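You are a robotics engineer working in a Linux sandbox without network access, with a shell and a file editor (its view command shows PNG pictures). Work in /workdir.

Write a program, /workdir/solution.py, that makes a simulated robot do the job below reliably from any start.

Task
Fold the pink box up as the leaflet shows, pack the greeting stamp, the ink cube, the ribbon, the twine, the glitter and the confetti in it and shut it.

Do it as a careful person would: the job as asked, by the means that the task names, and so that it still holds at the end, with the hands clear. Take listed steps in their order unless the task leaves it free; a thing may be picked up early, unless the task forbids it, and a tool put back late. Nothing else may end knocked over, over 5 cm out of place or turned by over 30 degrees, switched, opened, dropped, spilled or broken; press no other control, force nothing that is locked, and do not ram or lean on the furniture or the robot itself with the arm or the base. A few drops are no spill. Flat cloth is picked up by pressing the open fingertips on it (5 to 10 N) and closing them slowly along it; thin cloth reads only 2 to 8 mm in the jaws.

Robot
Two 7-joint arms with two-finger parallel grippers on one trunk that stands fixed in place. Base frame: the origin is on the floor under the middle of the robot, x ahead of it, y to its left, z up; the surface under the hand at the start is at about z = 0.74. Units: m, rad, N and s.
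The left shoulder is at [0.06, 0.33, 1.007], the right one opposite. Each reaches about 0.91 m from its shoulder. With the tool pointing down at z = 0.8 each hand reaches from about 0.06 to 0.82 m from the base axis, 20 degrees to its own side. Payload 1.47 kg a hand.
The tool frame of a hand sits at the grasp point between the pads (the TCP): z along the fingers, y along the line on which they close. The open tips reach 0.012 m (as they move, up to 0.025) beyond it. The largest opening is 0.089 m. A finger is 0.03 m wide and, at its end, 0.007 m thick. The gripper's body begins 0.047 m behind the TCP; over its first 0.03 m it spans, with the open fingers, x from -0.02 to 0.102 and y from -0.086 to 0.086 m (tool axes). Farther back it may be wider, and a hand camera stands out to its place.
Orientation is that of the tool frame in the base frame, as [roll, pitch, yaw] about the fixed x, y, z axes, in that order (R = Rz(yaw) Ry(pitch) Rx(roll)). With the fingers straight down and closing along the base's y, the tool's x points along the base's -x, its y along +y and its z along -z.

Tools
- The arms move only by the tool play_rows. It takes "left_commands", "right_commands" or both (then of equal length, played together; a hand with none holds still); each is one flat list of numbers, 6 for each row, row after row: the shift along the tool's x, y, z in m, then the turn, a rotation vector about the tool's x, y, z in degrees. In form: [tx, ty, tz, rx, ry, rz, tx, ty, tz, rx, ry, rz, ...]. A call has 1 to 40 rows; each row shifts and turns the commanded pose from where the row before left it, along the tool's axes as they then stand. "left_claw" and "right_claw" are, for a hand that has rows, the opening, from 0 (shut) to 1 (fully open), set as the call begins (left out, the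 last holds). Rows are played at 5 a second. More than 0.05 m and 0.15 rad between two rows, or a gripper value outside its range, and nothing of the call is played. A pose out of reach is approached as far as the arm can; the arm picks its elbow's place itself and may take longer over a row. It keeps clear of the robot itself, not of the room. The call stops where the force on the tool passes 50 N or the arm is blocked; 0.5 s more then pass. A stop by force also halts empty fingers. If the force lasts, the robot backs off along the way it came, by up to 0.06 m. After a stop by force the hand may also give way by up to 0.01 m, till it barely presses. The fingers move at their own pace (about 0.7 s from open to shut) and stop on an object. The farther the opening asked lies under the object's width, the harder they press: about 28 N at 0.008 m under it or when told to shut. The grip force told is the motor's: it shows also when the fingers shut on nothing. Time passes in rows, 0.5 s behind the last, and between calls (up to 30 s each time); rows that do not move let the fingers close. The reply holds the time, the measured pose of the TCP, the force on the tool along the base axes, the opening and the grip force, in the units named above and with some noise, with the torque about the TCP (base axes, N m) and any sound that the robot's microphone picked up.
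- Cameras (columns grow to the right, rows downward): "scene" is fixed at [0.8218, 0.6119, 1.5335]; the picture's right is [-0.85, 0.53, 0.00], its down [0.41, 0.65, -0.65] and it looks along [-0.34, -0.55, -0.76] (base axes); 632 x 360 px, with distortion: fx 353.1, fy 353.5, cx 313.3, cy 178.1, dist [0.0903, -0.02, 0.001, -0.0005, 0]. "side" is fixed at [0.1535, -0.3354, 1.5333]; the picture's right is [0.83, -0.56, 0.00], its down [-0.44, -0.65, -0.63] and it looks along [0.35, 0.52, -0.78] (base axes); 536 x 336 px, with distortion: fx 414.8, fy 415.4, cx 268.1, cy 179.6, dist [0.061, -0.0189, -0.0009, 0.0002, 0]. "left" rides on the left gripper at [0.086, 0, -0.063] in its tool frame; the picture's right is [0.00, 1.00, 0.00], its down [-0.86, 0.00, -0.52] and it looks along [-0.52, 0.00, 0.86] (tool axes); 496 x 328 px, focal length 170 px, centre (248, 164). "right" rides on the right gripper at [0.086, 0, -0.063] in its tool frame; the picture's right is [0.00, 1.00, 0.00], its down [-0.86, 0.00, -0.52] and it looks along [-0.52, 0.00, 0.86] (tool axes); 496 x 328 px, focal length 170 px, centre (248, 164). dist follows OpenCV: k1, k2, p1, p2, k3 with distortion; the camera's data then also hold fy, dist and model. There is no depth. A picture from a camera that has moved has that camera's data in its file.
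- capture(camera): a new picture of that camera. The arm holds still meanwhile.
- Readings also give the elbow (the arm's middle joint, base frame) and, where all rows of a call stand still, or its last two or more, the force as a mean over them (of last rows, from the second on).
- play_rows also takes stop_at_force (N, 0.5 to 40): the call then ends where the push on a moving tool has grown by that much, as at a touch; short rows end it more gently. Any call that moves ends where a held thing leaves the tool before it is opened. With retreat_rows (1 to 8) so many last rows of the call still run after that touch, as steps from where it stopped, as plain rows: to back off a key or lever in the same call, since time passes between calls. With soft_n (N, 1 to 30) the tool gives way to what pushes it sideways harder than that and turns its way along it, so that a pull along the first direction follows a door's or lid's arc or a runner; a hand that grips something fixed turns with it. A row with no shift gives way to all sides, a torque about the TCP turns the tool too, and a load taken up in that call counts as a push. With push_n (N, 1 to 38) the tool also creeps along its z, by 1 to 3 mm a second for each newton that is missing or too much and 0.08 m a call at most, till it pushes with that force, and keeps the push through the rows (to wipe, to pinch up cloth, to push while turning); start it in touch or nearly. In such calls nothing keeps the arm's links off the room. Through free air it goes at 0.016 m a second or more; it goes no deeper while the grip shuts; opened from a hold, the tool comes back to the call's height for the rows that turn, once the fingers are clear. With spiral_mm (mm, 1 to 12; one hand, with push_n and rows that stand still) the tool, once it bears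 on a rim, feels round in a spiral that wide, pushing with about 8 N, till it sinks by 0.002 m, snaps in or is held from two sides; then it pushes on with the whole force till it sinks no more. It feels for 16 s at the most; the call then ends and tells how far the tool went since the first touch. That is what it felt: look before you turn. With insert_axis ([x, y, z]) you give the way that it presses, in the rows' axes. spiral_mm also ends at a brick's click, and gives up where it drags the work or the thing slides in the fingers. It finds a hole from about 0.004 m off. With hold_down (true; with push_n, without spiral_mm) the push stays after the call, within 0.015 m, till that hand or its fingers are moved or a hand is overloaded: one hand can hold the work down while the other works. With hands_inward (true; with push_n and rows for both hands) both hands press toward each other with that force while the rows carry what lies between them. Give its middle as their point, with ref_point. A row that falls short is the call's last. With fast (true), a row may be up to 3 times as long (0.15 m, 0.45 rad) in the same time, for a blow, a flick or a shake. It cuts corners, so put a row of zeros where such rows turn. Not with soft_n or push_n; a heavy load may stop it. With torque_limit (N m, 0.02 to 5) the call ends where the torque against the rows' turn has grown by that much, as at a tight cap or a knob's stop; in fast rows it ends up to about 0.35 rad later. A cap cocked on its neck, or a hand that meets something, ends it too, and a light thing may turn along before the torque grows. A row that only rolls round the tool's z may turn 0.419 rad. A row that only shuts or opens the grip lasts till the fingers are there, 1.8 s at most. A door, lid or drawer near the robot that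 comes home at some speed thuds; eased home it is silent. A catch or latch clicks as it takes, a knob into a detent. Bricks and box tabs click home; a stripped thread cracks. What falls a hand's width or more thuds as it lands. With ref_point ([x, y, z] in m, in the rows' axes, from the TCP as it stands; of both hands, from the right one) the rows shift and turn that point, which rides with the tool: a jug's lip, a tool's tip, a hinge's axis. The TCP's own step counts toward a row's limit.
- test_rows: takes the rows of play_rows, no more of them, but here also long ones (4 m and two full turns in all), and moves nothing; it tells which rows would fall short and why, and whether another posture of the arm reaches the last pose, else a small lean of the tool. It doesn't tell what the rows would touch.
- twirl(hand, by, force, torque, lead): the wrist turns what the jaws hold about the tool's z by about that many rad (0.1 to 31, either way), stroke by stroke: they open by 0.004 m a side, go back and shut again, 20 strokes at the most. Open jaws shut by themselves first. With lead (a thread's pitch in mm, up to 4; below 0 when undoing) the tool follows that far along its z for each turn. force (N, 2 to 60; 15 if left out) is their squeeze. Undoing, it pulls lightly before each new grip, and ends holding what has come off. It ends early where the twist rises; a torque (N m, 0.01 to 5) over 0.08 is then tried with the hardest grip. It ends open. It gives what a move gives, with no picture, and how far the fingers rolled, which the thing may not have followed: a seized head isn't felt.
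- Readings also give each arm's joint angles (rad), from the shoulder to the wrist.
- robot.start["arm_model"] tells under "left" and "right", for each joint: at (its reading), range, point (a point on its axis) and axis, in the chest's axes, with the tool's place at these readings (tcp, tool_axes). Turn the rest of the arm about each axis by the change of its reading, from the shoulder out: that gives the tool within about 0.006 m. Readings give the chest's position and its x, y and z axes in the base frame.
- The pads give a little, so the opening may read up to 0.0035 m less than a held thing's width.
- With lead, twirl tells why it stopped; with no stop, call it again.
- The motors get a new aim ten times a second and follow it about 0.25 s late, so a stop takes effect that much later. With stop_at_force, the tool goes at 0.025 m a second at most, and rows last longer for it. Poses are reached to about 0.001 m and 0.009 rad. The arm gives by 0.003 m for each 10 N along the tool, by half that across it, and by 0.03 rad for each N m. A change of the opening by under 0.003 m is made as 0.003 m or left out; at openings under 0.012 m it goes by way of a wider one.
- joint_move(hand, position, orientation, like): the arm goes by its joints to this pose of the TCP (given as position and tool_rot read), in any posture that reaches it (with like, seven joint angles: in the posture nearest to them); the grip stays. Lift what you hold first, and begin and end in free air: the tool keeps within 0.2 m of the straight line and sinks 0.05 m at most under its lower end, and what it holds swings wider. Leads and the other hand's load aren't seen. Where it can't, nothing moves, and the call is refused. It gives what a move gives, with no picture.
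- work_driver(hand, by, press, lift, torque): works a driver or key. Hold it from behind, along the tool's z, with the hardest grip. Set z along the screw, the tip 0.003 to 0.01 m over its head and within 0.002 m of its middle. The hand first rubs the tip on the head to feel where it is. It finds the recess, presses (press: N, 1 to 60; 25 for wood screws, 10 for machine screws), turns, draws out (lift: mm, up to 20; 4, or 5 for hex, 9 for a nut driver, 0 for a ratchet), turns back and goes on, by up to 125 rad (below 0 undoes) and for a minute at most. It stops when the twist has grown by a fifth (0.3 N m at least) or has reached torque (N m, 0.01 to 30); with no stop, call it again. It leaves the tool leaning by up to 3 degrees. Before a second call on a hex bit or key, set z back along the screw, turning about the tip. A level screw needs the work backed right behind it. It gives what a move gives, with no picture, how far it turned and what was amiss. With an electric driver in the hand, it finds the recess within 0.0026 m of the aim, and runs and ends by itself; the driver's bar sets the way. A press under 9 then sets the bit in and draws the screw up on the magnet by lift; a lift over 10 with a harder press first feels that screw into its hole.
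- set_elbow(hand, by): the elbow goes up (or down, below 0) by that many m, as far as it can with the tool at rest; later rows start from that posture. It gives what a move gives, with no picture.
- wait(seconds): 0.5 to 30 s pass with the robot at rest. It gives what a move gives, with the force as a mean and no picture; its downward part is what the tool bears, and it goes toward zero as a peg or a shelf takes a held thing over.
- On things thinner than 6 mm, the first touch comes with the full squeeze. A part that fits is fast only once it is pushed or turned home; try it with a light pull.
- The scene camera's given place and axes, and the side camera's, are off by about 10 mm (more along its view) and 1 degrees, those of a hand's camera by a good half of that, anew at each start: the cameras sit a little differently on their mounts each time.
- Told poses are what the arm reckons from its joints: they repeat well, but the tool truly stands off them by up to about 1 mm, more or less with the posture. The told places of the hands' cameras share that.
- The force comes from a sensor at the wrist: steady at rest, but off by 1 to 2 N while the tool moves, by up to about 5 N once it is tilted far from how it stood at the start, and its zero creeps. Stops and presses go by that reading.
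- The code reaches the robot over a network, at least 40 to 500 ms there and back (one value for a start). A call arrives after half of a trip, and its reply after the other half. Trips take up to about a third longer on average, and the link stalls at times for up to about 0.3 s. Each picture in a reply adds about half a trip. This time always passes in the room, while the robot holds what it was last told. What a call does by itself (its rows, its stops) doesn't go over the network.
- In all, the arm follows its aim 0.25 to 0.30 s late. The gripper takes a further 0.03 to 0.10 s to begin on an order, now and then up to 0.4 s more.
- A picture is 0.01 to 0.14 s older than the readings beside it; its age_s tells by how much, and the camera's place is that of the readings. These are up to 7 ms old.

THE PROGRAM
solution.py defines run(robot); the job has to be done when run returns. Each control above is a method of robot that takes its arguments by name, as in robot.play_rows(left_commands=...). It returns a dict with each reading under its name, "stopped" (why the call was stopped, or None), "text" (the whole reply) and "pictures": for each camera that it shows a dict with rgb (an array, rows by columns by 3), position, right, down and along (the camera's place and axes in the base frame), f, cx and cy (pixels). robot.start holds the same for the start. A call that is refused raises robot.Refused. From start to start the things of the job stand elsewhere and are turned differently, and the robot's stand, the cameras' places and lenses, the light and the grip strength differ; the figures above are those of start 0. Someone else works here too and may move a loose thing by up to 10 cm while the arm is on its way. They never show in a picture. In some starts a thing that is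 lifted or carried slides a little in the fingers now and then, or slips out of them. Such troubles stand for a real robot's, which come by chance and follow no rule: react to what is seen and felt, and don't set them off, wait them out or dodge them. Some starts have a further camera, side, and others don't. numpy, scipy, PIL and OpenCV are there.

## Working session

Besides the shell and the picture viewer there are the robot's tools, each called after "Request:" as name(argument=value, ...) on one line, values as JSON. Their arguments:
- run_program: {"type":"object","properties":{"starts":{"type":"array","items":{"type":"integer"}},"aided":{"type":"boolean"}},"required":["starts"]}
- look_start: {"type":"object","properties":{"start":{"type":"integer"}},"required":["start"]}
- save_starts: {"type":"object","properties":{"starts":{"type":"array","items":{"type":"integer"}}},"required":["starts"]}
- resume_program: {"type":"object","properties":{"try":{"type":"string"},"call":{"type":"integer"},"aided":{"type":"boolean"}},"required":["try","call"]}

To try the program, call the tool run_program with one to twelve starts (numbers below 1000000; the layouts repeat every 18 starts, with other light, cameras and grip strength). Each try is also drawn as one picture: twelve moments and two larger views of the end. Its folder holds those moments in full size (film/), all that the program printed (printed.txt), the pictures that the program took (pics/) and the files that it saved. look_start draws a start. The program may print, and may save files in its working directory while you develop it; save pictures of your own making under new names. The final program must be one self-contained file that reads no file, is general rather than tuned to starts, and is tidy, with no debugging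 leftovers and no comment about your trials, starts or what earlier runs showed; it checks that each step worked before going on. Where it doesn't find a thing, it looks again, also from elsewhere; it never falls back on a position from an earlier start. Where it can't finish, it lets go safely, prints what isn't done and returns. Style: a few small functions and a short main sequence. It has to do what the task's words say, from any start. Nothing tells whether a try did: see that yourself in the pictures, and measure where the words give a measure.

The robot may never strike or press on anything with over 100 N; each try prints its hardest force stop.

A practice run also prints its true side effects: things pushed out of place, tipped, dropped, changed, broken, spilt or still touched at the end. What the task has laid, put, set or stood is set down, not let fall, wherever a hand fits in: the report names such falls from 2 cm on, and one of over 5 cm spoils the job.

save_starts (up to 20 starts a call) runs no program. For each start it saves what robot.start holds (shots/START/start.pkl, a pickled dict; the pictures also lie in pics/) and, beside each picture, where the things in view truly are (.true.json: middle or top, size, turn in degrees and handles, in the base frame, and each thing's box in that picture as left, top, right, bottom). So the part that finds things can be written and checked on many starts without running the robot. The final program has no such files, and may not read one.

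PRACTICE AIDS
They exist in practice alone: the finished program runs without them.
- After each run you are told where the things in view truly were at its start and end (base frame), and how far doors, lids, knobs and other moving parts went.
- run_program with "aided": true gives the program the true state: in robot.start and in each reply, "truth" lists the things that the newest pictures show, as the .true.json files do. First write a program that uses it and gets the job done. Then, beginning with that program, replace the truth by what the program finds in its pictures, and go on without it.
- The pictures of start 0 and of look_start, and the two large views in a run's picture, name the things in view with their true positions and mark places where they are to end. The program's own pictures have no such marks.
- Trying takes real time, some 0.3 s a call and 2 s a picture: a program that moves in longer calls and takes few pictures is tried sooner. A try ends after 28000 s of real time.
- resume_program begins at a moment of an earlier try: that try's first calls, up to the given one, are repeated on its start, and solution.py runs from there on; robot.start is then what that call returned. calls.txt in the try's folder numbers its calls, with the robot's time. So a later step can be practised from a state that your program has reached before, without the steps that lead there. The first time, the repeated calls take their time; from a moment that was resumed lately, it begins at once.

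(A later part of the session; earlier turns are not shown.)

View /workdir/v/a.png

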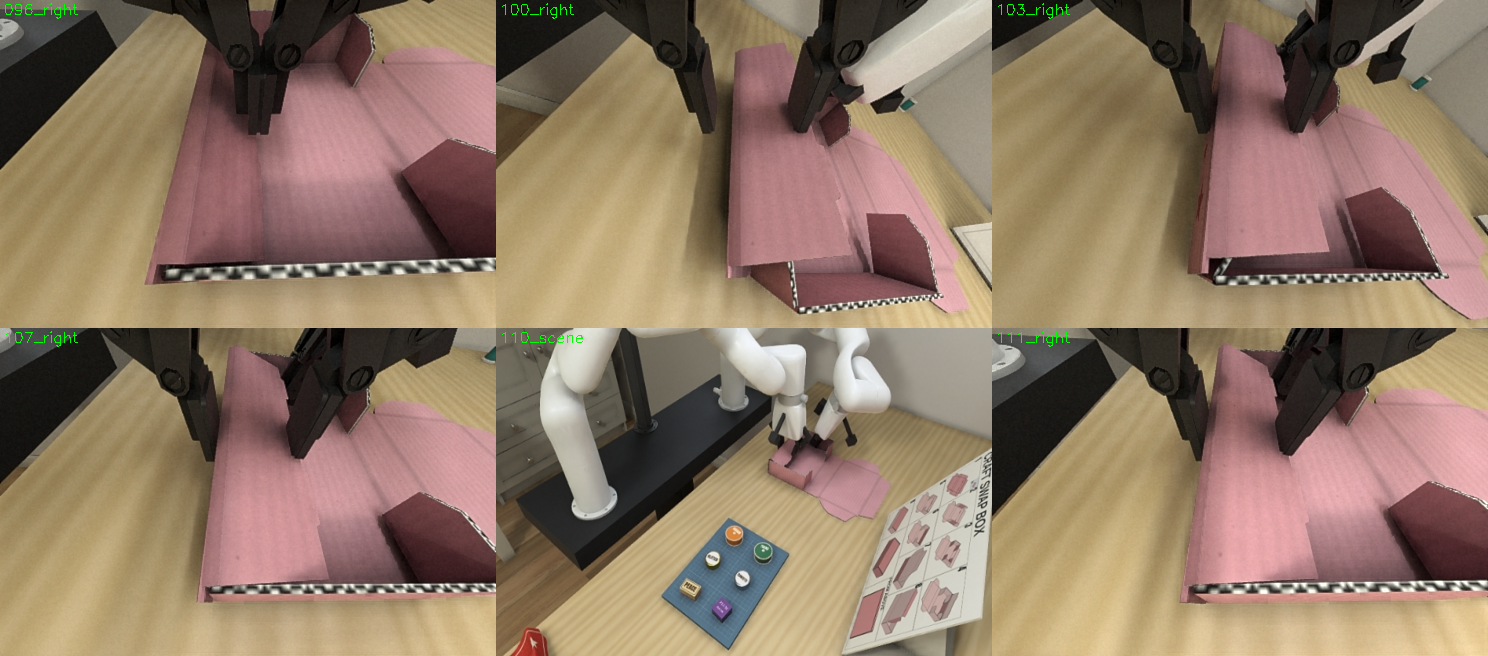

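```bash
cd /workdir; ls; cat lib2.py
```

```text
d1.py
e1.py
f1.py
f2.py
f3.py
lg.sh
lib0.py
lib1.py
lib2.py
log.txt
m.py
mm.py
mock.py
pics
runs
shots
show.py
solution.py
start0
tab.py
tab2.py
top.py
v
vis.py
import numpy as np, cv2
from scipy.spatial.transform import Rotation as Ro
np.set_printoptions(precision=1,suppress=True,linewidth=200)
def rot(axis,deg): 
    a=np.asarray(axis,float); return Ro.from_rotvec(a/np.linalg.norm(a)*np.radians(deg)).as_matrix()
X,Y,Z=np.eye(3)
def sind(a): return np.sin(np.radians(a))
def cosd(a): return np.cos(np.radians(a))
def tool(cam=-90,lean=0,to=0):
    "box frame: camera side heading cam, wrist leaning by lean toward heading to"
    return rot([-sind(to),cosd(to),0],lean)@rot(Z,cam)@np.diag([1.,-1,-1])
def tiplen(w): return 12+np.sqrt(55**2-(35.465-(88.8-w)/2)**2)-42.04
def at(pt,R,w=0,side=None,dx=0):
    "TCP pose that puts a fingertip (pad edge; the finger toward direction side) at pt"
    sg=0 if side is None else np.sign(R[:,1]@np.asarray(side,float))
    return (np.asarray(pt,float)-R@np.array([dx,sg*w/2,tiplen(w)]),R)
HAND={-1:'left',1:'right'}
SHOULDER={'left':np.array([60,330,1007.]),'right':np.array([60,-330,1007.])}
LOG=open('log.txt','w')
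def log(*a): print(*a,file=LOG,flush=True)
class Abort(Exception): pass
class Bot:
    def __init__(s,robot,n=0):
        s.r=robot; s.last=robot.start; s.n=n; s.mock=getattr(robot.__class__,'mock',False)
        if 'left_position' not in s.last: s.last=robot.wait(seconds=0.5); s.n+=1
        s.o=np.zeros(3); s.B=np.eye(3); s.T={}; s.ang={}
        s.cmd={h:s.world(h) for h in ('left','right')}; s.tr()
    def frame(s,x,y,yaw,z=0.74): s.o=np.array([x,y,z])*1000; s.B=rot(Z,yaw)
    def refit(s):
        t=s.T['pink box']; a=t['yaw']; c=np.array(t['centre'])*1000; es=[]
        for n,k in (('left side',180),('right side',0),('front wall',-90),('back wall',90)):
            if 'pink box '+n in s.now:
                d=np.array(s.T['pink box '+n]['pivot'])*1000-c; es.append((np.degrees(np.arctan2(d[1],d[0]))-k-a+180)%360-180)
        s.frame(c[0]/1000,c[1]/1000,a+np.clip(np.mean(es or [0]),-0.5,0.5))
    def world(s,h): return np.array(s.last[h+'_position'])*1000,Ro.from_euler('xyz',s.last[h+'_tool_rot']).as_matrix()
    def loc(s,pr): return s.B.T@(pr[0]-s.o),s.B.T@pr[1]
    def pose(s,h): return s.loc(s.world(h))
    def aim(s,h): return s.loc(s.cmd[h])
    def width(s,h): return s.last[h+'_grip_width']*1000
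    def force(s,h): return s.B.T@np.array(s.last[h+'_force'])
    def expand(s,h,poses,step,turn):
        p,R=s.aim(h); out=[]; v=np.zeros(3)
        if isinstance(poses,tuple): poses=[poses]
        for q,Q in poses:
            q=p if q is None else np.asarray(q,float); Q=R if Q is None else Q; w=Ro.from_matrix(R.T@Q).as_rotvec()
            n=max(1,int(np.ceil(max(np.linalg.norm(q-p)/step,np.linalg.norm(w)/turn)-1e-6)))
            if np.linalg.norm(v)>14 and v@(q-p)<0.7*np.linalg.norm(v)*np.linalg.norm(q-p): out.append((p,R))
            v=(q-p)/n
            out+=[(p+(q-p)*i/n,R@Ro.from_rotvec(w*i/n).as_matrix()) for i in range(1,n+1)]
            p,R=q,Q
        return out
    def play(s,paths,claws={},**kw):
        n=max(len(v) for v in paths.values())
        paths={h:v+[v[-1]]*(n-len(v)) for h,v in paths.items()}
        for i in range(0,n,40):
            a={}
            for h,v in paths.items():
                p,R=s.aim(h); rows=[]
                for q,Q in v[i:i+40]:
                    rows+=list(R.T@(q-p)/1000)+list(np.degrees(Ro.from_matrix(R.T@Q).as_rotvec())); p,R=q,Q
                a[h+'_commands']=[float(x) for x in rows]
                if claws.get(h) is not None: a[h+'_claw']=float(np.clip(claws[h]/88.8,0,1))
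                s.cmd[h]=(s.o+s.B@p,s.B@R)
            s.last=s.r.play_rows(**a,**kw); s.n+=1
            if s.last['stopped'] or 'soft_n' in kw:
                for h in paths: s.cmd[h]=s.world(h)
            if s.last['stopped']: break
        for h in paths: s.tell(h,*paths[h][-1])
        for h in paths:
            if np.linalg.norm(s.pose(h)[0]-s.aim(h)[0])>28 or 'passed its limit' in str(s.last['stopped']):
                s.joints(); s.look('scene'); s.look(h); raise Abort()
        return s.last
    def go(s,h,poses,w=None,step=45,turn=0.145,**kw):
        return s.play({h:s.expand(h,poses,step,turn)},{h:w},**kw)
    def both(s,poses,w={},step=45,turn=0.145,**kw):
        return s.play({h:s.expand(h,v,step,turn) for h,v in poses.items()},w,**kw)
    def rel(s,h,d,w=None,n=1,**kw):
        p,R=s.aim(h)
        return s.play({h:[(p+np.array(d)*(i+1)/n,R) for i in range(n)]},{h:w},**kw)
    def jump(s,h,pose,like):
        p,R=s.o+s.B@pose[0],s.B@pose[1]
        s.last=s.r.joint_move(hand=h,position=[float(v) for v in p/1000],orientation=[float(v) for v in Ro.from_matrix(R).as_euler('xyz')],like=like); s.n+=1
        s.cmd[h]=s.world(h); s.tell(h,*pose); s.joints()
    def joints(s): log('   q',[np.round(s.last[h+'_joint angles'],1).tolist() for h in s.cmd])
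    def tr(s,r=None):
        r=r or s.last; o=[]; s.now=set()
        for t in sorted(r.get('truth',[]),key=lambda t:t['name']):
            s.T[t['name']]=t; s.now.add(t['name'])
            if 'now' in t:
                k=''.join(w[0] for w in t['name'].split()[2:]); s.ang[k]=t['now']
                if abs(t['now'])>1: o.append('%s=%.0f'%(k,t['now']))
            if t['name']=='pink box': o.append('[%.0f %.0f %.0f|%.0f %s]'%(*(s.B.T@(np.array(t['centre'])*1000-s.o)),t['yaw'],t['tilt'] or ''))
        return ' '.join(o)
    def tell(s,h,q,Q):
        p,R=s.pose(h)
        extra=[l[:150] for l in s.last['text'].split('\n') if l and not l.startswith(('left_','right_','chest','time_s','stops so far')) and 'allow a turn' not in l and 'changed by as much' not in l]
        a=np.degrees(np.linalg.norm(Ro.from_matrix(R.T@Q).as_rotvec())); f=lambda v:','.join('%.0f'%x for x in v)
        log(f"{s.n}",h[0].upper(),f(p+R[:,2]*tiplen(s.width(h))),('e'+f(p-q) if np.linalg.norm(p-q)>2 else '')+(' a%.0f'%a if a>2 else ''),'F'+f(s.force(h)),'w%.0f'%s.width(h),s.tr(),'STOP' if s.last['stopped'] else '',' | '.join(extra))
    def look(s,cam='scene'):
        r=s.r.capture(camera=cam); s.n+=1; log(s.n,'LOOK',cam,s.tr(r))
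        return r['pictures'][cam]
def hold(b,h,pt,R,f=28):
    "press shut fingers on the card at pt"
    p=np.array([pt[0],pt[1],0.])
    b.go(h,[at(p+[0,0,80],R),at(p+[0,0,14],R)],w=0)
    b.go(h,at(p+[0,0,-4],R),stop_at_force=3,step=3)
    d=b.B.T@(SHOULDER[h]-b.world(h)[0]); d[2]=0; r=np.linalg.norm(d)
    b.rel(h,d/r*(2+6*r/650)*f/28+[0,0,-f*0.45],n=3)
    b.rel(h,[0,0,0],n=3,push_n=f,hold_down=True,insert_axis=[float(v) for v in R.T@-Z])
    b.refit()
def unhold(b,h,up=80):
    b.cmd[h]=b.world(h)
    b.rel(h,[0,0,25],n=2); b.cmd[h]=b.world(h)
    p,R=b.aim(h); b.go(h,(p+[0,0,up-10],R)); b.refit()
```

```bash
cd /workdir; cat f3.py; cat m.py; cat d1.py; cat lg.sh; cat mock.py; cat mm.py; cat show.py
```

```text
def press(b,h,pt=None,f=28):
    s=1 if h=='right' else -1
    hold(b,h,pt or (s*50,0),tool(90-90*s,16,90-90*s),f)
def bite(b,h,edge,n,R,W,force):
    edge=np.array([edge[0],edge[1],0.]); P=lambda d,z: at(edge+n*d+Z*z,R,W,n)
    b.go(h,[P(7,70),P(7,12),P(7,6)],w=W); b.go(h,P(7,-4),stop_at_force=2,step=2)
    z0=b.pose(h)[0][2]-P(7,0)[0][2]-1.0
    d=-force/1.7
    b.go(h,[P(7,z0),P(d,z0)],step=4)
    F=n@b.force(h)
    if not b.mock: d-=np.clip((force+1-F)/1.7,-2,3)
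    log('z0 %.1f F %.1f d %.1f'%(z0,F,d))
    return d,z0
def dwell(b,t): b.last=b.r.wait(seconds=t); b.n+=1; log(b.n,'wait',b.tr())
def side(b,s):
    h=HAND[s]; out=90-90*s
    R=tool(90,4,out); W=62
    P=lambda x,z: at([s*x,0,z],R,W,s*X)
    d,z0=bite(b,h,(s*149,0),s*X,R,W,12); r=47.5+d
    arc=lambda a,r: P(101.5+r*cosd(a),z0+r*sind(a)+3*min(a/8,1))
    b.go(h,[arc(a,r) for a in (0,2,4,6,9,12,16,20,25,30,36,42,50,60)])
    b.go(h,[P(112,34),P(101.5,32),P(90,33),P(80,33),P(72,31)],step=12)
    dwell(b,2)
    b.go(h,[P(100,40),P(125,44),P(135,80)],step=15)
class Hem:
    def __init__(s,b,h,hinge,u,n,R,r,half=1.5):
        s.__dict__.update(b=b,h=h,hinge=np.array(hinge,float),u=u,n=n,R=R,r=r,half=half); s.W=r+2*half+8
        k=R[:,0]@u; s.dx=-15*np.sign(k) if abs(k)>0.1 else 0
    def corner(s,a):
        return s.hinge+s.r*(cosd(a)*s.u+sind(a)*s.n)-s.half*(cosd(a)*s.n-sind(a)*s.u)-7*s.n*np.clip((100-a)/20,0,1)
    def P(s,a,W=None): return at(s.corner(a),s.R,s.W if W is None else W,s.n,s.dx)
    def gap(s,a): return (s.corner(a)-s.hinge)@s.n+s.half
    def sweep(s,a0,a1): s.b.go(s.h,[s.P(a) for a in np.linspace(a0,a1,int(abs(a1-a0)/12)+2)],w=s.W)
    def squeeze(s,angles):
        for a in angles: s.b.go(s.h,[s.P(a,s.gap(a))]*2,w=s.gap(a))
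    def release(s):
        s.squeeze([150]); s.sweep(125,80)
def ear(b,s,e,top=172):
    h=HAND[s]; m=Hem(b,h,(s*101.5,e*63.3,8),e*Y,-s*X,tool(90),38)
    p,R=m.P(-42); b.go(h,[(p+70*Z,R),(p,R)],w=m.W)
    if top>125: m.sweep(-42,125); m.squeeze([142,158,top]); m.release()
    else: m.sweep(-42,top); m.sweep(top,30)
    b.rel(h,[0,0,70],n=2)
def about(pose,pt,axis,a):
    Q=rot(axis,a); pt=np.array(pt,float); return pt+Q@(pose[0]-pt),Q@pose[1]
def tip_forward(b):
    R=tool(90,22,90); S={'left':-1,'right':1}; G={h:at([s*101.5,-3,14],R,3) for h,s in S.items()}
    b.both({h:[(G[h][0]+[4*s,0,70],R),(G[h][0]+[4*s,0,0],R)] for h,s in S.items()},w={h:36 for h in S})
    b.both({h:[G[h]]*2 for h in S},w={h:12 for h in S})
    b.go('left',(G['left'][0]-12*Z,R),stop_at_force=2,step=1.5)
    G['left']=(G['left'][0]*[1,1,0]+Z*b.pose('left')[0][2],R)
    b.both({h:[G[h]]*3 for h in S},w={h:0 for h in S})
    def grip(h,flare,pitch,up=3):
        p,Q=about(about(G[h],(S[h]*101.5,0,1.5),Y,S[h]*flare),(0,-66.6,1.5),X,pitch); return p+Z*up,Q
    way=[(0,0),(7,0),(14,0),(21,3),(28,7)]+[(28,a) for a in (14,21,28,35,42)]+[(25,49),(21,55),(14,55),(7,55),(0,55)]+[(0,a) for a in (49,42,35,28,21,14,7)]+[(0,0,0)]
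    b.both({h:[grip(h,*w) for w in way] for h in S})
    b.rel('right',[0,0,0],n=2,w=40); b.rel('right',[0,0,80],n=2)
    b.rel('left',[0,0,-12],n=3)
    b.rel('left',[0,0,0],n=3,push_n=28,hold_down=True,insert_axis=[float(v) for v in R.T@-Z]); b.refit()
def front(b,x=15):
    h='right'; T=lambda lam: rot(X,lam)@tool(0,2,0)
    push=lambda y,z: at([x,y-7,z],T(15))
    def fold(a):
        lam=np.interp(a,[80,120],[15,0]); r=np.interp(a,[70,110],[32,38]); t=np.clip(a-12,0,97)
        k=1.5+7*abs(cosd(a+lam)); return at([x,-65+6.6*sind(t)+r*sind(a)-k*cosd(a),48+6.6*cosd(t)+r*cosd(a)+k*sind(a)],T(lam))
    b.go(h,[push(-180,90),push(-180,8)],w=0)
    b.go(h,[push(-164,8),push(-140,36),push(-120,56),push(-95,76),fold(0)],step=12)
    b.go(h,[fold(a) for a in range(0,101,10)])
    b.go(h,[fold(a) for a in range(110,131,10)])
    b.go(h,[fold(a) for a in range(140,161,10)]); dwell(b,2); b.look('right')
    b.go(h,[fold(a) for a in range(140,39,-20)]+[push(-90,100)]); b.refit()
    def pincer(zo,lam,W,y=-68.1): return at([x,y,zo],T(lam),W,-Y)
    b.go(h,[pincer(55,25,48,-125),pincer(46,25,48,-108)],w=48); b.look('right')
    b.go(h,[pincer(38,24,48,-95),pincer(35,22,48,-80)],step=6)
    b.go(h,[pincer(33,20,48)],step=6); b.look('right')
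    b.go(h,[pincer(25,12,48)],step=4,turn=0.07)
    b.go(h,[pincer(15,5,45)],w=45,step=4,turn=0.07); b.look('right')
    b.go(h,[pincer(7,0,37)],w=37,step=4)
    b.go(h,[pincer(4.5,0,26)]*2,w=26)
    b.go(h,[pincer(4.5,0,9.6)]*4,w=0); b.look('right')
    b.rel(h,[0,0,0],n=2,w=30); b.rel(h,[0,0,90],n=3); b.look(h)
def back(b):
    b.refit(); EDGE=(0,-68,0); H=(0,66.6,1.5)
    g=at([0,-63.3,14],tool(180),9)
    b.go('left',[(g[0]+70*Z,g[1]),g],w=35); b.go('left',[g]*3,w=0)
    tray=lambda pose,k: (lambda q:(q[0]+50*k*Z,q[1]))(about(pose,EDGE,X,18*k))
    up=at([77,66.6,1.5+190-66.6],tool(180,72,0),3)
    lid=lambda beta,k,d=0: tray(about((up[0]-d*up[1][:,2],up[1]),H,X,beta-90),k)
    b.go('right',[at([200,60,150],tool(90,20,0)),lid(0,1,90)],w=50)
    b.go('left',[tray(g,k) for k in (.3,.6,1)])
    b.look('right')
    b.go('right',lid(0,1)); b.go('right',[lid(0,1)]*3,w=0)
    t=np.linspace(0,1,13)[1:]
    b.play({'right':[lid(90*k,1-k) for k in t],'left':[tray(g,1-k) for k in t]})
    b.look('scene'); b.joints()
    b.rel('left',[0,0,0],n=2,w=30); b.go('left',[(g[0]+[0,0,70],g[1]),at([-20,-30,250],tool(180,10,180))])
    m=Hem(b,'left',(-5,66.6,171.5),Z,-Y,tool(180,10,180),28)
    p,R=m.P(-35); b.go('left',[(p+[0,0,45],R),(p,R)],w=m.W)
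    m.sweep(-35,60); m.sweep(60,125); m.squeeze([142,158,174]); dwell(b,2); m.release(); b.rel('left',[0,0,50],n=2)
    b.look('scene')
    b.go('left',[at([-50,-60,230],tool(180,16,180))],w=0)
    press(b,'left',(-50,-25))
    b.go('right',[up]*2,w=50); b.go('right',lid(90,0,85))
    wing(b,1)
    unhold(b,'left'); b.look('scene')
def wing(b,s):
    h=HAND[s]; m=Hem(b,h,(s*97.5,66.6,86),s*X,-Y,tool(90+90*s,72,90-90*s),24)
    p,R=m.P(0); b.go(h,[(p+[s*60,95,0],R),(p+[0,95,-4],R)],w=m.W)
    b.go(h,[(p+[0,30,0],R),(p+[0,8,0],R)],step=15)
    m.sweep(-10,30); m.sweep(30,60); m.sweep(60,125); m.squeeze([142,158,172]); dwell(b,2); m.release(); b.rel(h,[s*60,0,10],n=2)
def wing2(b):
    b.both({'right':[at([170,-25,150],tool(180,30,0)),at([150,-25,150],tool(90,16,0)),at([50,-25,120],tool(0,16,0))],
            'left':[at([-170,-25,150],tool(90,16,180)),at([-190,60,150],tool(0,40,180))]})
    press(b,'right',(50,-25)); wing(b,-1); unhold(b,'right'); b.look('scene')
def run(robot):
    b=Bot(robot,64)
    try:
        b.refit()
        front(b)
    except Abort: log('ABORT')
def carry(b,A,B,n,target):
    "A: left contact, B: right contact, n: from B to A (box frame); target (dx,dy,dyaw) about (0,45)"
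    b.refit(); n=np.array(n,float); cam=np.degrees(np.arctan2(n[1],n[0]))-90; R=tool(cam)
    C={'left':(np.array([*A,0.]),n),'right':(np.array([*B,0.]),-n)}
    P=lambda h,d,z: at(C[h][0]+C[h][1]*(d+7)+Z*z,R,0)
    b.both({h:[P(h,10,70),P(h,10,12),P(h,10,6)] for h in C},w={h:0 for h in C})
    z={}
    for h in C:
        b.go(h,P(h,10,-4),stop_at_force=2,step=1.5); z[h]=b.pose(h)[0][2]-P(h,10,0)[0][2]-0.7
    b.both({h:[P(h,10,z[h]),P(h,-2.5,z[h])] for h in C},step=5)
    k=int(max(abs(target[2])/4,np.hypot(*target[:2])/15))+1
    def mv(p,t): q=about(p,(0,45,0),Z,target[2]*t); return q[0]+np.array([target[0],target[1],0])*t,q[1]
    b.play({h:[mv(P(h,-2.5,z[h]),(i+1)/k) for i in range(k)] for h in C})
    b.both({h:[mv(P(h,10,z[h]+2),1),mv(P(h,10,70),1)] for h in C})
    log('want',mv((np.zeros(3),R),1)[0],target[2]); b.joints()
def main2(b):
    b.refit()
    b.jump('left',at([-160,0,150],tool(90)),[-0.5,-0.3,0.4,2.2,0.1,1.1,0])
    b.jump('right',at([160,0,150],tool(90)),[-0.3,0.7,1.0,1.8,-0.6,1.2,1.0])
    carry(b,(-149,0),(149,0),-X,(-90,-20,45))
    b.refit()
    b.both({'left':at([0,290,90],tool(0)),'right':at([0,-180,90],tool(0))})
    carry(b,(0,275),(0,-165),Y,(0,0,85))
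def run(robot):
    b=Bot(robot)
    try: (main if abs(robot.start['left_position'][0]-KEY)<1e-3 else main2)(b)
    except Abort: log('ABORT')
#!/bin/bash
# lg.sh START [from-call]
sed 's/\[0 0 1|-8. \]//; s/  */ /g; s/-0\([, ]\)/0\1/g' $(ls -d runs/*start$1|tail -1)/log.txt | awk -v n=${2:-0} '{if($1+0>=n && $1 ~ /^[0-9]+$/) p=1; if(p) print}'
"""Dry run: ideal motion, hand-hand clearance, rough IK."""
import numpy as np, pickle, json, glob, sys, runpy
from scipy.spatial.transform import Rotation as Ro
def tiplen(w): return 12+np.sqrt(55**2-(35.465-(88.8-w)/2)**2)-42.04
def hand_boxes(w):
    L=tiplen(w); B=[]
    for s in (1,-1):
        B.append(((0,s*(w/2+3.5),L-12),(15,3.5,12))); B.append(((0,s*(w/2+6),L-34),(15,6,10)))
        B.append(((0,s*(w/2+14),L-49),(17,14,7))); B.append(((0,s*(w/2+22),L-68),(19,20,12)))
    B+= [((0,0,-85),(22,max(52,w/2+28),18)),((0,0,-120),(38,50,35)),((0,0,-215),(48,48,65)),((88,0,-66),(17,22,18)),((55,0,-95),(25,6,18))]
    return np.array([b[0] for b in B],float),np.array([b[1] for b in B],float)
G=np.array([[a,b,c] for a in(-1,0,1) for b in (-1,0,1) for c in (-1,0,1)])
def hand_pts(p,R,w):
    c,h=hand_boxes(w); return p+(c[:,None]+G*h[:,None]).reshape(-1,3)@R.T
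def hand_dist(P,p,R,w):
    c,h=hand_boxes(w); q=np.abs(((P-p)@R)[:,None]-c)-h
    return (np.linalg.norm(np.maximum(q,0),axis=2)+np.minimum(q.max(2),0)).min()
class Arm:
    def __init__(s,m,chest):
        s.q0=np.array(m['at']); s.q=s.q0.copy(); s.pt=np.array(m['point'])+chest; s.ax=np.array(m['axis']); s.ax/=np.linalg.norm(s.ax,axis=1)[:,None]
        s.tcp=np.array(m['tcp'])+chest; s.R=np.array(m['tool_axes']).T; s.rng=np.array(m['range'])
    def fk(s,q):
        R=np.eye(3); t=np.zeros(3); P=[];A=[]
        for i in range(7):
            p=R@s.pt[i]+t; a=R@s.ax[i]; P.append(p); A.append(a)
            Q=Ro.from_rotvec(a*(q[i]-s.q0[i])).as_matrix(); R=Q@R; t=Q@(t-p)+p
        return R@s.tcp+t,R@s.R,np.array(P),np.array(A)
    def jac(s,q):
        p,R,P,A=s.fk(q); return np.vstack([np.cross(A,p-P).T,A.T])
    def ik(s,p,R,n=12):
        for it in range(n):
            x,Q,P,A=s.fk(s.q); e=np.r_[p-x,0.2*Ro.from_matrix(R@Q.T).as_rotvec()]
            if np.linalg.norm(e)<3e-4 and it>0: break
            J=np.vstack([np.cross(A,x-P).T,0.2*A.T]); Ji=J.T@np.linalg.inv(J@J.T+(1e-4+e@e)*np.eye(6))
            mid=s.rng.mean(1); u=(s.q-mid)/(s.rng[:,1]-mid)
            up=np.zeros(7)
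            s.q=np.clip(s.q+Ji@e+(np.eye(7)-Ji@J)@(-0.3*u**9),s.rng[:,0],s.rng[:,1])
        return np.linalg.norm(e)*1000
class Mock:
    class Refused(Exception): pass
    mock=True
    def __init__(s,n):
        s.start=pickle.load(open(f'shots/{n}/start.pkl','rb'))
        s.truth=list({t['name']:t for f in glob.glob(f'shots/{n}/pics/*.true.json') for t in json.load(open(f))['things']}.values())
        s.start['truth']=s.truth; s.t=0; s.n=0
        s.P={h:(np.array(s.start[h+'_position']),Ro.from_euler('xyz',s.start[h+'_tool_rot']).as_matrix()) for h in('left','right')}
        s.w={'left':88.8,'right':88.8}; s.arm={h:Arm(s.start['arm_model'][h],np.array(s.start['chest position'])) for h in s.P}
    def reply(s,stopped=None):
        r={'time_s':s.t,'stopped':stopped,'text':'','truth':s.truth,'pictures':s.start['pictures']}
        for h,(p,R) in s.P.items():
            r.update({h+'_position':list(p),h+'_tool_rot':list(Ro.from_matrix(R).as_euler('xyz')),h+'_force':[0,0,0],h+'_torque':[0,0,0],h+'_grip_width':s.w[h]/1000,h+'_finger_force':0,h+'_joint angles':list(s.arm[h].q)})
        return r
    def play_rows(s,**k):
        s.n+=1
        rows={h:np.reshape(k[h+'_commands'],(-1,6)) for h in s.P if h+'_commands' in k}; n=len(next(iter(rows.values()))); assert n<=40
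        for h in rows:
            if h+'_claw' in k: s.w[h]=88.8*k[h+'_claw']
            assert np.linalg.norm(rows[h][:,:3],axis=1).max()<=0.05 and np.radians(np.linalg.norm(rows[h][:,3:],axis=1).max())<=0.15
        md=1e9; me=0; stop=None; mz=1e9
        for i in range(n):
            for h in rows:
                p,R=s.P[h]; p=p+R@rows[h][i,:3]; R=R@Ro.from_rotvec(np.radians(rows[h][i,3:])).as_matrix()
                pts=hand_pts(p*1000,R,s.w[h]); z=pts[:,2].min()-740
                if 'stop_at_force' in k and z<0: p=p-[0,0,z/1000]; stop='force'; z=0
                mz=min(mz,pts[((pts-p*1000)@R)[:,2]<-25][:,2].min()-740)
                s.P[h]=(p,R); me=max(me,s.arm[h].ik(p,R))
            (p,R),(q,Q)=s.P['left'],s.P['right']
            md=min(md,hand_dist(hand_pts(p*1000,R,s.w['left']),q*1000,Q,s.w['right']),hand_dist(hand_pts(q*1000,Q,s.w['right']),p*1000,R,s.w['left']))
            s.t+=0.2
            if stop: break
        s.t+=0.75
        if md<15 or me>2 or mz<8: print(f'   !! call {s.n}: hands {md:.0f} ik {me:.0f} bodyz {mz:.0f}',[(h,s.arm[h].q.round(1).tolist()) for h in rows] if me>2 else '')
        return s.reply(stop)
    def joint_move(s,hand,position,orientation,like):
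        s.n+=1; s.t+=4; R=Ro.from_euler('xyz',orientation).as_matrix(); s.P[hand]=(np.array(position),R); s.arm[hand].q=np.array(like,float)
        e=s.arm[hand].ik(np.array(position),R,60); print('   joint_move',hand,s.arm[hand].q.round(1),'err %.0f'%e); return s.reply()
    def capture(s,camera): s.n+=1; return s.reply()
    def wait(s,seconds): s.n+=1; s.t+=seconds; return s.reply()
    def test_rows(s,**k): return {'text':'every row is in reach'}
if __name__=='__main__':
    m=Mock(int(sys.argv[1])); runpy.run_path(sys.argv[2] if len(sys.argv)>2 else 'solution.py')['run'](m); print('sim time',m.t,'calls',m.n)
# mock with preset poses for resumed runs
import sys,runpy,numpy as np
from mock import *
m=Mock(int(sys.argv[1])); g=runpy.run_path('solution.py')
b=g['Bot'](m); b.refit(); at,tool=g['at'],g['tool']
exec(sys.argv[2])
m.start=m.reply(); m.n=0; m.t=0; g['run'](m); print('sim time',m.t,'calls',m.n)
import sys,glob,cv2,numpy as np
run=sorted(glob.glob('runs/*'+(sys.argv[1] if sys.argv[1]!='-' else '')+'*'))[-1]
fs=[f for f in sorted(glob.glob(run+'/pics/*.png'))]
sel=sys.argv[2] if len(sys.argv)>2 else '4:'
cols=int(sys.argv[3]) if len(sys.argv)>3 else 3
sc=float(sys.argv[4]) if len(sys.argv)>4 else 1
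if ':' in sel: fs=fs[slice(*[int(x) if x else None for x in sel.split(':')])]
else: fs=[fs[int(x)] for x in sel.split(',')]
W,H=int(496*sc),int(328*sc); ims=[]
for f in fs:
    im=cv2.imread(f)
    if 'left' in f or 'right' in f: im=im[::-1,::-1]
    im=cv2.resize(im,(W,H),interpolation=cv2.INTER_AREA if sc<=1 else cv2.INTER_CUBIC)
    g=(0.42/np.clip(im.mean()/255,0.15,0.42)); im=np.clip(im*g,0,255).astype(np.uint8)
    cv2.putText(im,f.split('/')[-1][:-4],(3,14),0,0.5,(0,255,0),1); ims.append(im)
while len(ims)%cols: ims.append(np.zeros((H,W,3),np.uint8))
cv2.imwrite('v/a.png',np.vstack([np.hstack(ims[i:i+cols]) for i in range(0,len(ims),cols)]))
print(run,len(fs))
```

```bash
cd /workdir; ls runs | tail -30; ls runs/021_start22 runs/021_start22/pics; ./lg.sh 22 60 | head -40; sed 's/\[0 0 1|-8. \]//; s/  */ /g' runs/021_start22/log.txt | sed -n '75,120p'
```

```text
002_start0
003_start4
004_start11
005_start11
006_start11
007_start11
008_start11
009_start11
011_start22
012_start22
013_start22
013_start40
014_start22
014_start40
015_start22
015_start40
016_start22
016_start40
017_start40
018_start40
019_start22
019_start40
020_start22
021_start22
022_start22
023_start22
runs/021_start22:
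calls.txt
film
film.png
log.txt
pics
printed.txt
solution.py

runs/021_start22/pics:
096_scene.json
096_scene.png
099_right.json
099_right.png
103_right.json
103_right.png
107_right.json
107_right.png
114_right.json
114_right.png
115_left.json
115_left.png
65 R 16,-186,8 F-1,0,0 w0 fw=14 iw=1 lfe=79 ls=90 rfe=50 wt=1 
66 R 16,-73,86 F1,-2,0 w0 [0 2 3|-88 1] fw=88 iw=5 lfe=90 ls=90 rfe=89 wt=6 
67 R 14,-21,50 e-1,1,5 F-2,-2,4 w0 [0 2 1|-88 ] fw=90 iw=12 lfe=90 ls=90 rfe=103 rs=88 wt=80 
68 R 15,-22,33 e0,4,6 F-1,0,7 w0 [0 2 1|-88 ] fw=91 iw=18 lfe=90 ls=90 rfe=91 rs=90 wt=98 
69 R 15,-30,22 e0,7,8 F-2,6,6 w0 [0 2 1|-88 ] fw=90 iw=47 lfe=90 ls=90 rfe=90 rs=90 wt=98 
70 wait [0 2 1|-88 ] fw=90 iw=49 lfe=90 ls=90 rfe=90 rs=90 wt=98
71 LOOK right [0 2 1|-88 ] fw=90 iw=49 lfe=90 ls=90 rfe=90 rs=90 wt=98
72 R 16,-97,100 F0,1,0 w0 [0 2 2|-88 ] fw=50 iw=25 lfe=87 ls=90 rfe=74 wt=56 
73 R 15,-86,57 F0,0,1 w48 fw=55 iw=27 lfe=87 ls=90 rfe=78 wt=64 
74 LOOK right fw=55 iw=27 lfe=87 ls=90 rfe=78 wt=64
75 R 15,-57,46 e0,1,2 F-1,0,4 w49 fw=82 iw=28 lfe=89 ls=90 rfe=119 rs=80 wt=65 
76 R 17,-45,42 F0,-1,2 w49 fw=89 iw=28 lfe=90 ls=90 rfe=124 rs=86 wt=65 
77 LOOK right fw=89 iw=28 lfe=90 ls=90 rfe=124 rs=86 wt=65
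78 R 16,-43,38 e1,1,7 F4,-4,13 w50 fw=90 iw=33 lfe=90 ls=90 rfe=122 rs=92 wt=68 
79 R 16,-42,36 e1,3,18 F13,-9,31 w52 fw=91 iw=54 lfe=90 ls=90 rfe=119 rs=92 wt=54 
80 LOOK right fw=91 iw=54 lfe=90 ls=90 rfe=119 rs=92 wt=54
81 R 16,-41,34 e1,8,24 F12,-2,35 w56 [-1 0 1|-88 ] fw=90 iw=64 lfe=90 ls=90 rfe=116 rs=92 wt=46 
82 R 16,-41,34 e1,13,26 a2 F11,3,35 w55 [-1 0 1|-88 ] fw=91 iw=68 lfe=90 ls=90 rfe=115 rs=92 wt=44 
 q [[-0.5, 1.1, 1.0, 1.4, 2.4, -1.4, -2.5], [1.1, 0.7, -0.1, 1.6, 0.1, 0.8, 2.4]]
83 LOOK scene [-1 0 1|-88 ] fw=91 iw=68 lfe=90 ls=90 rfe=115 rs=92 wt=44
84 LOOK right [-1 0 1|-88 ] fw=91 iw=69 lfe=90 ls=90 rfe=115 rs=92 wt=44
ABORT
```

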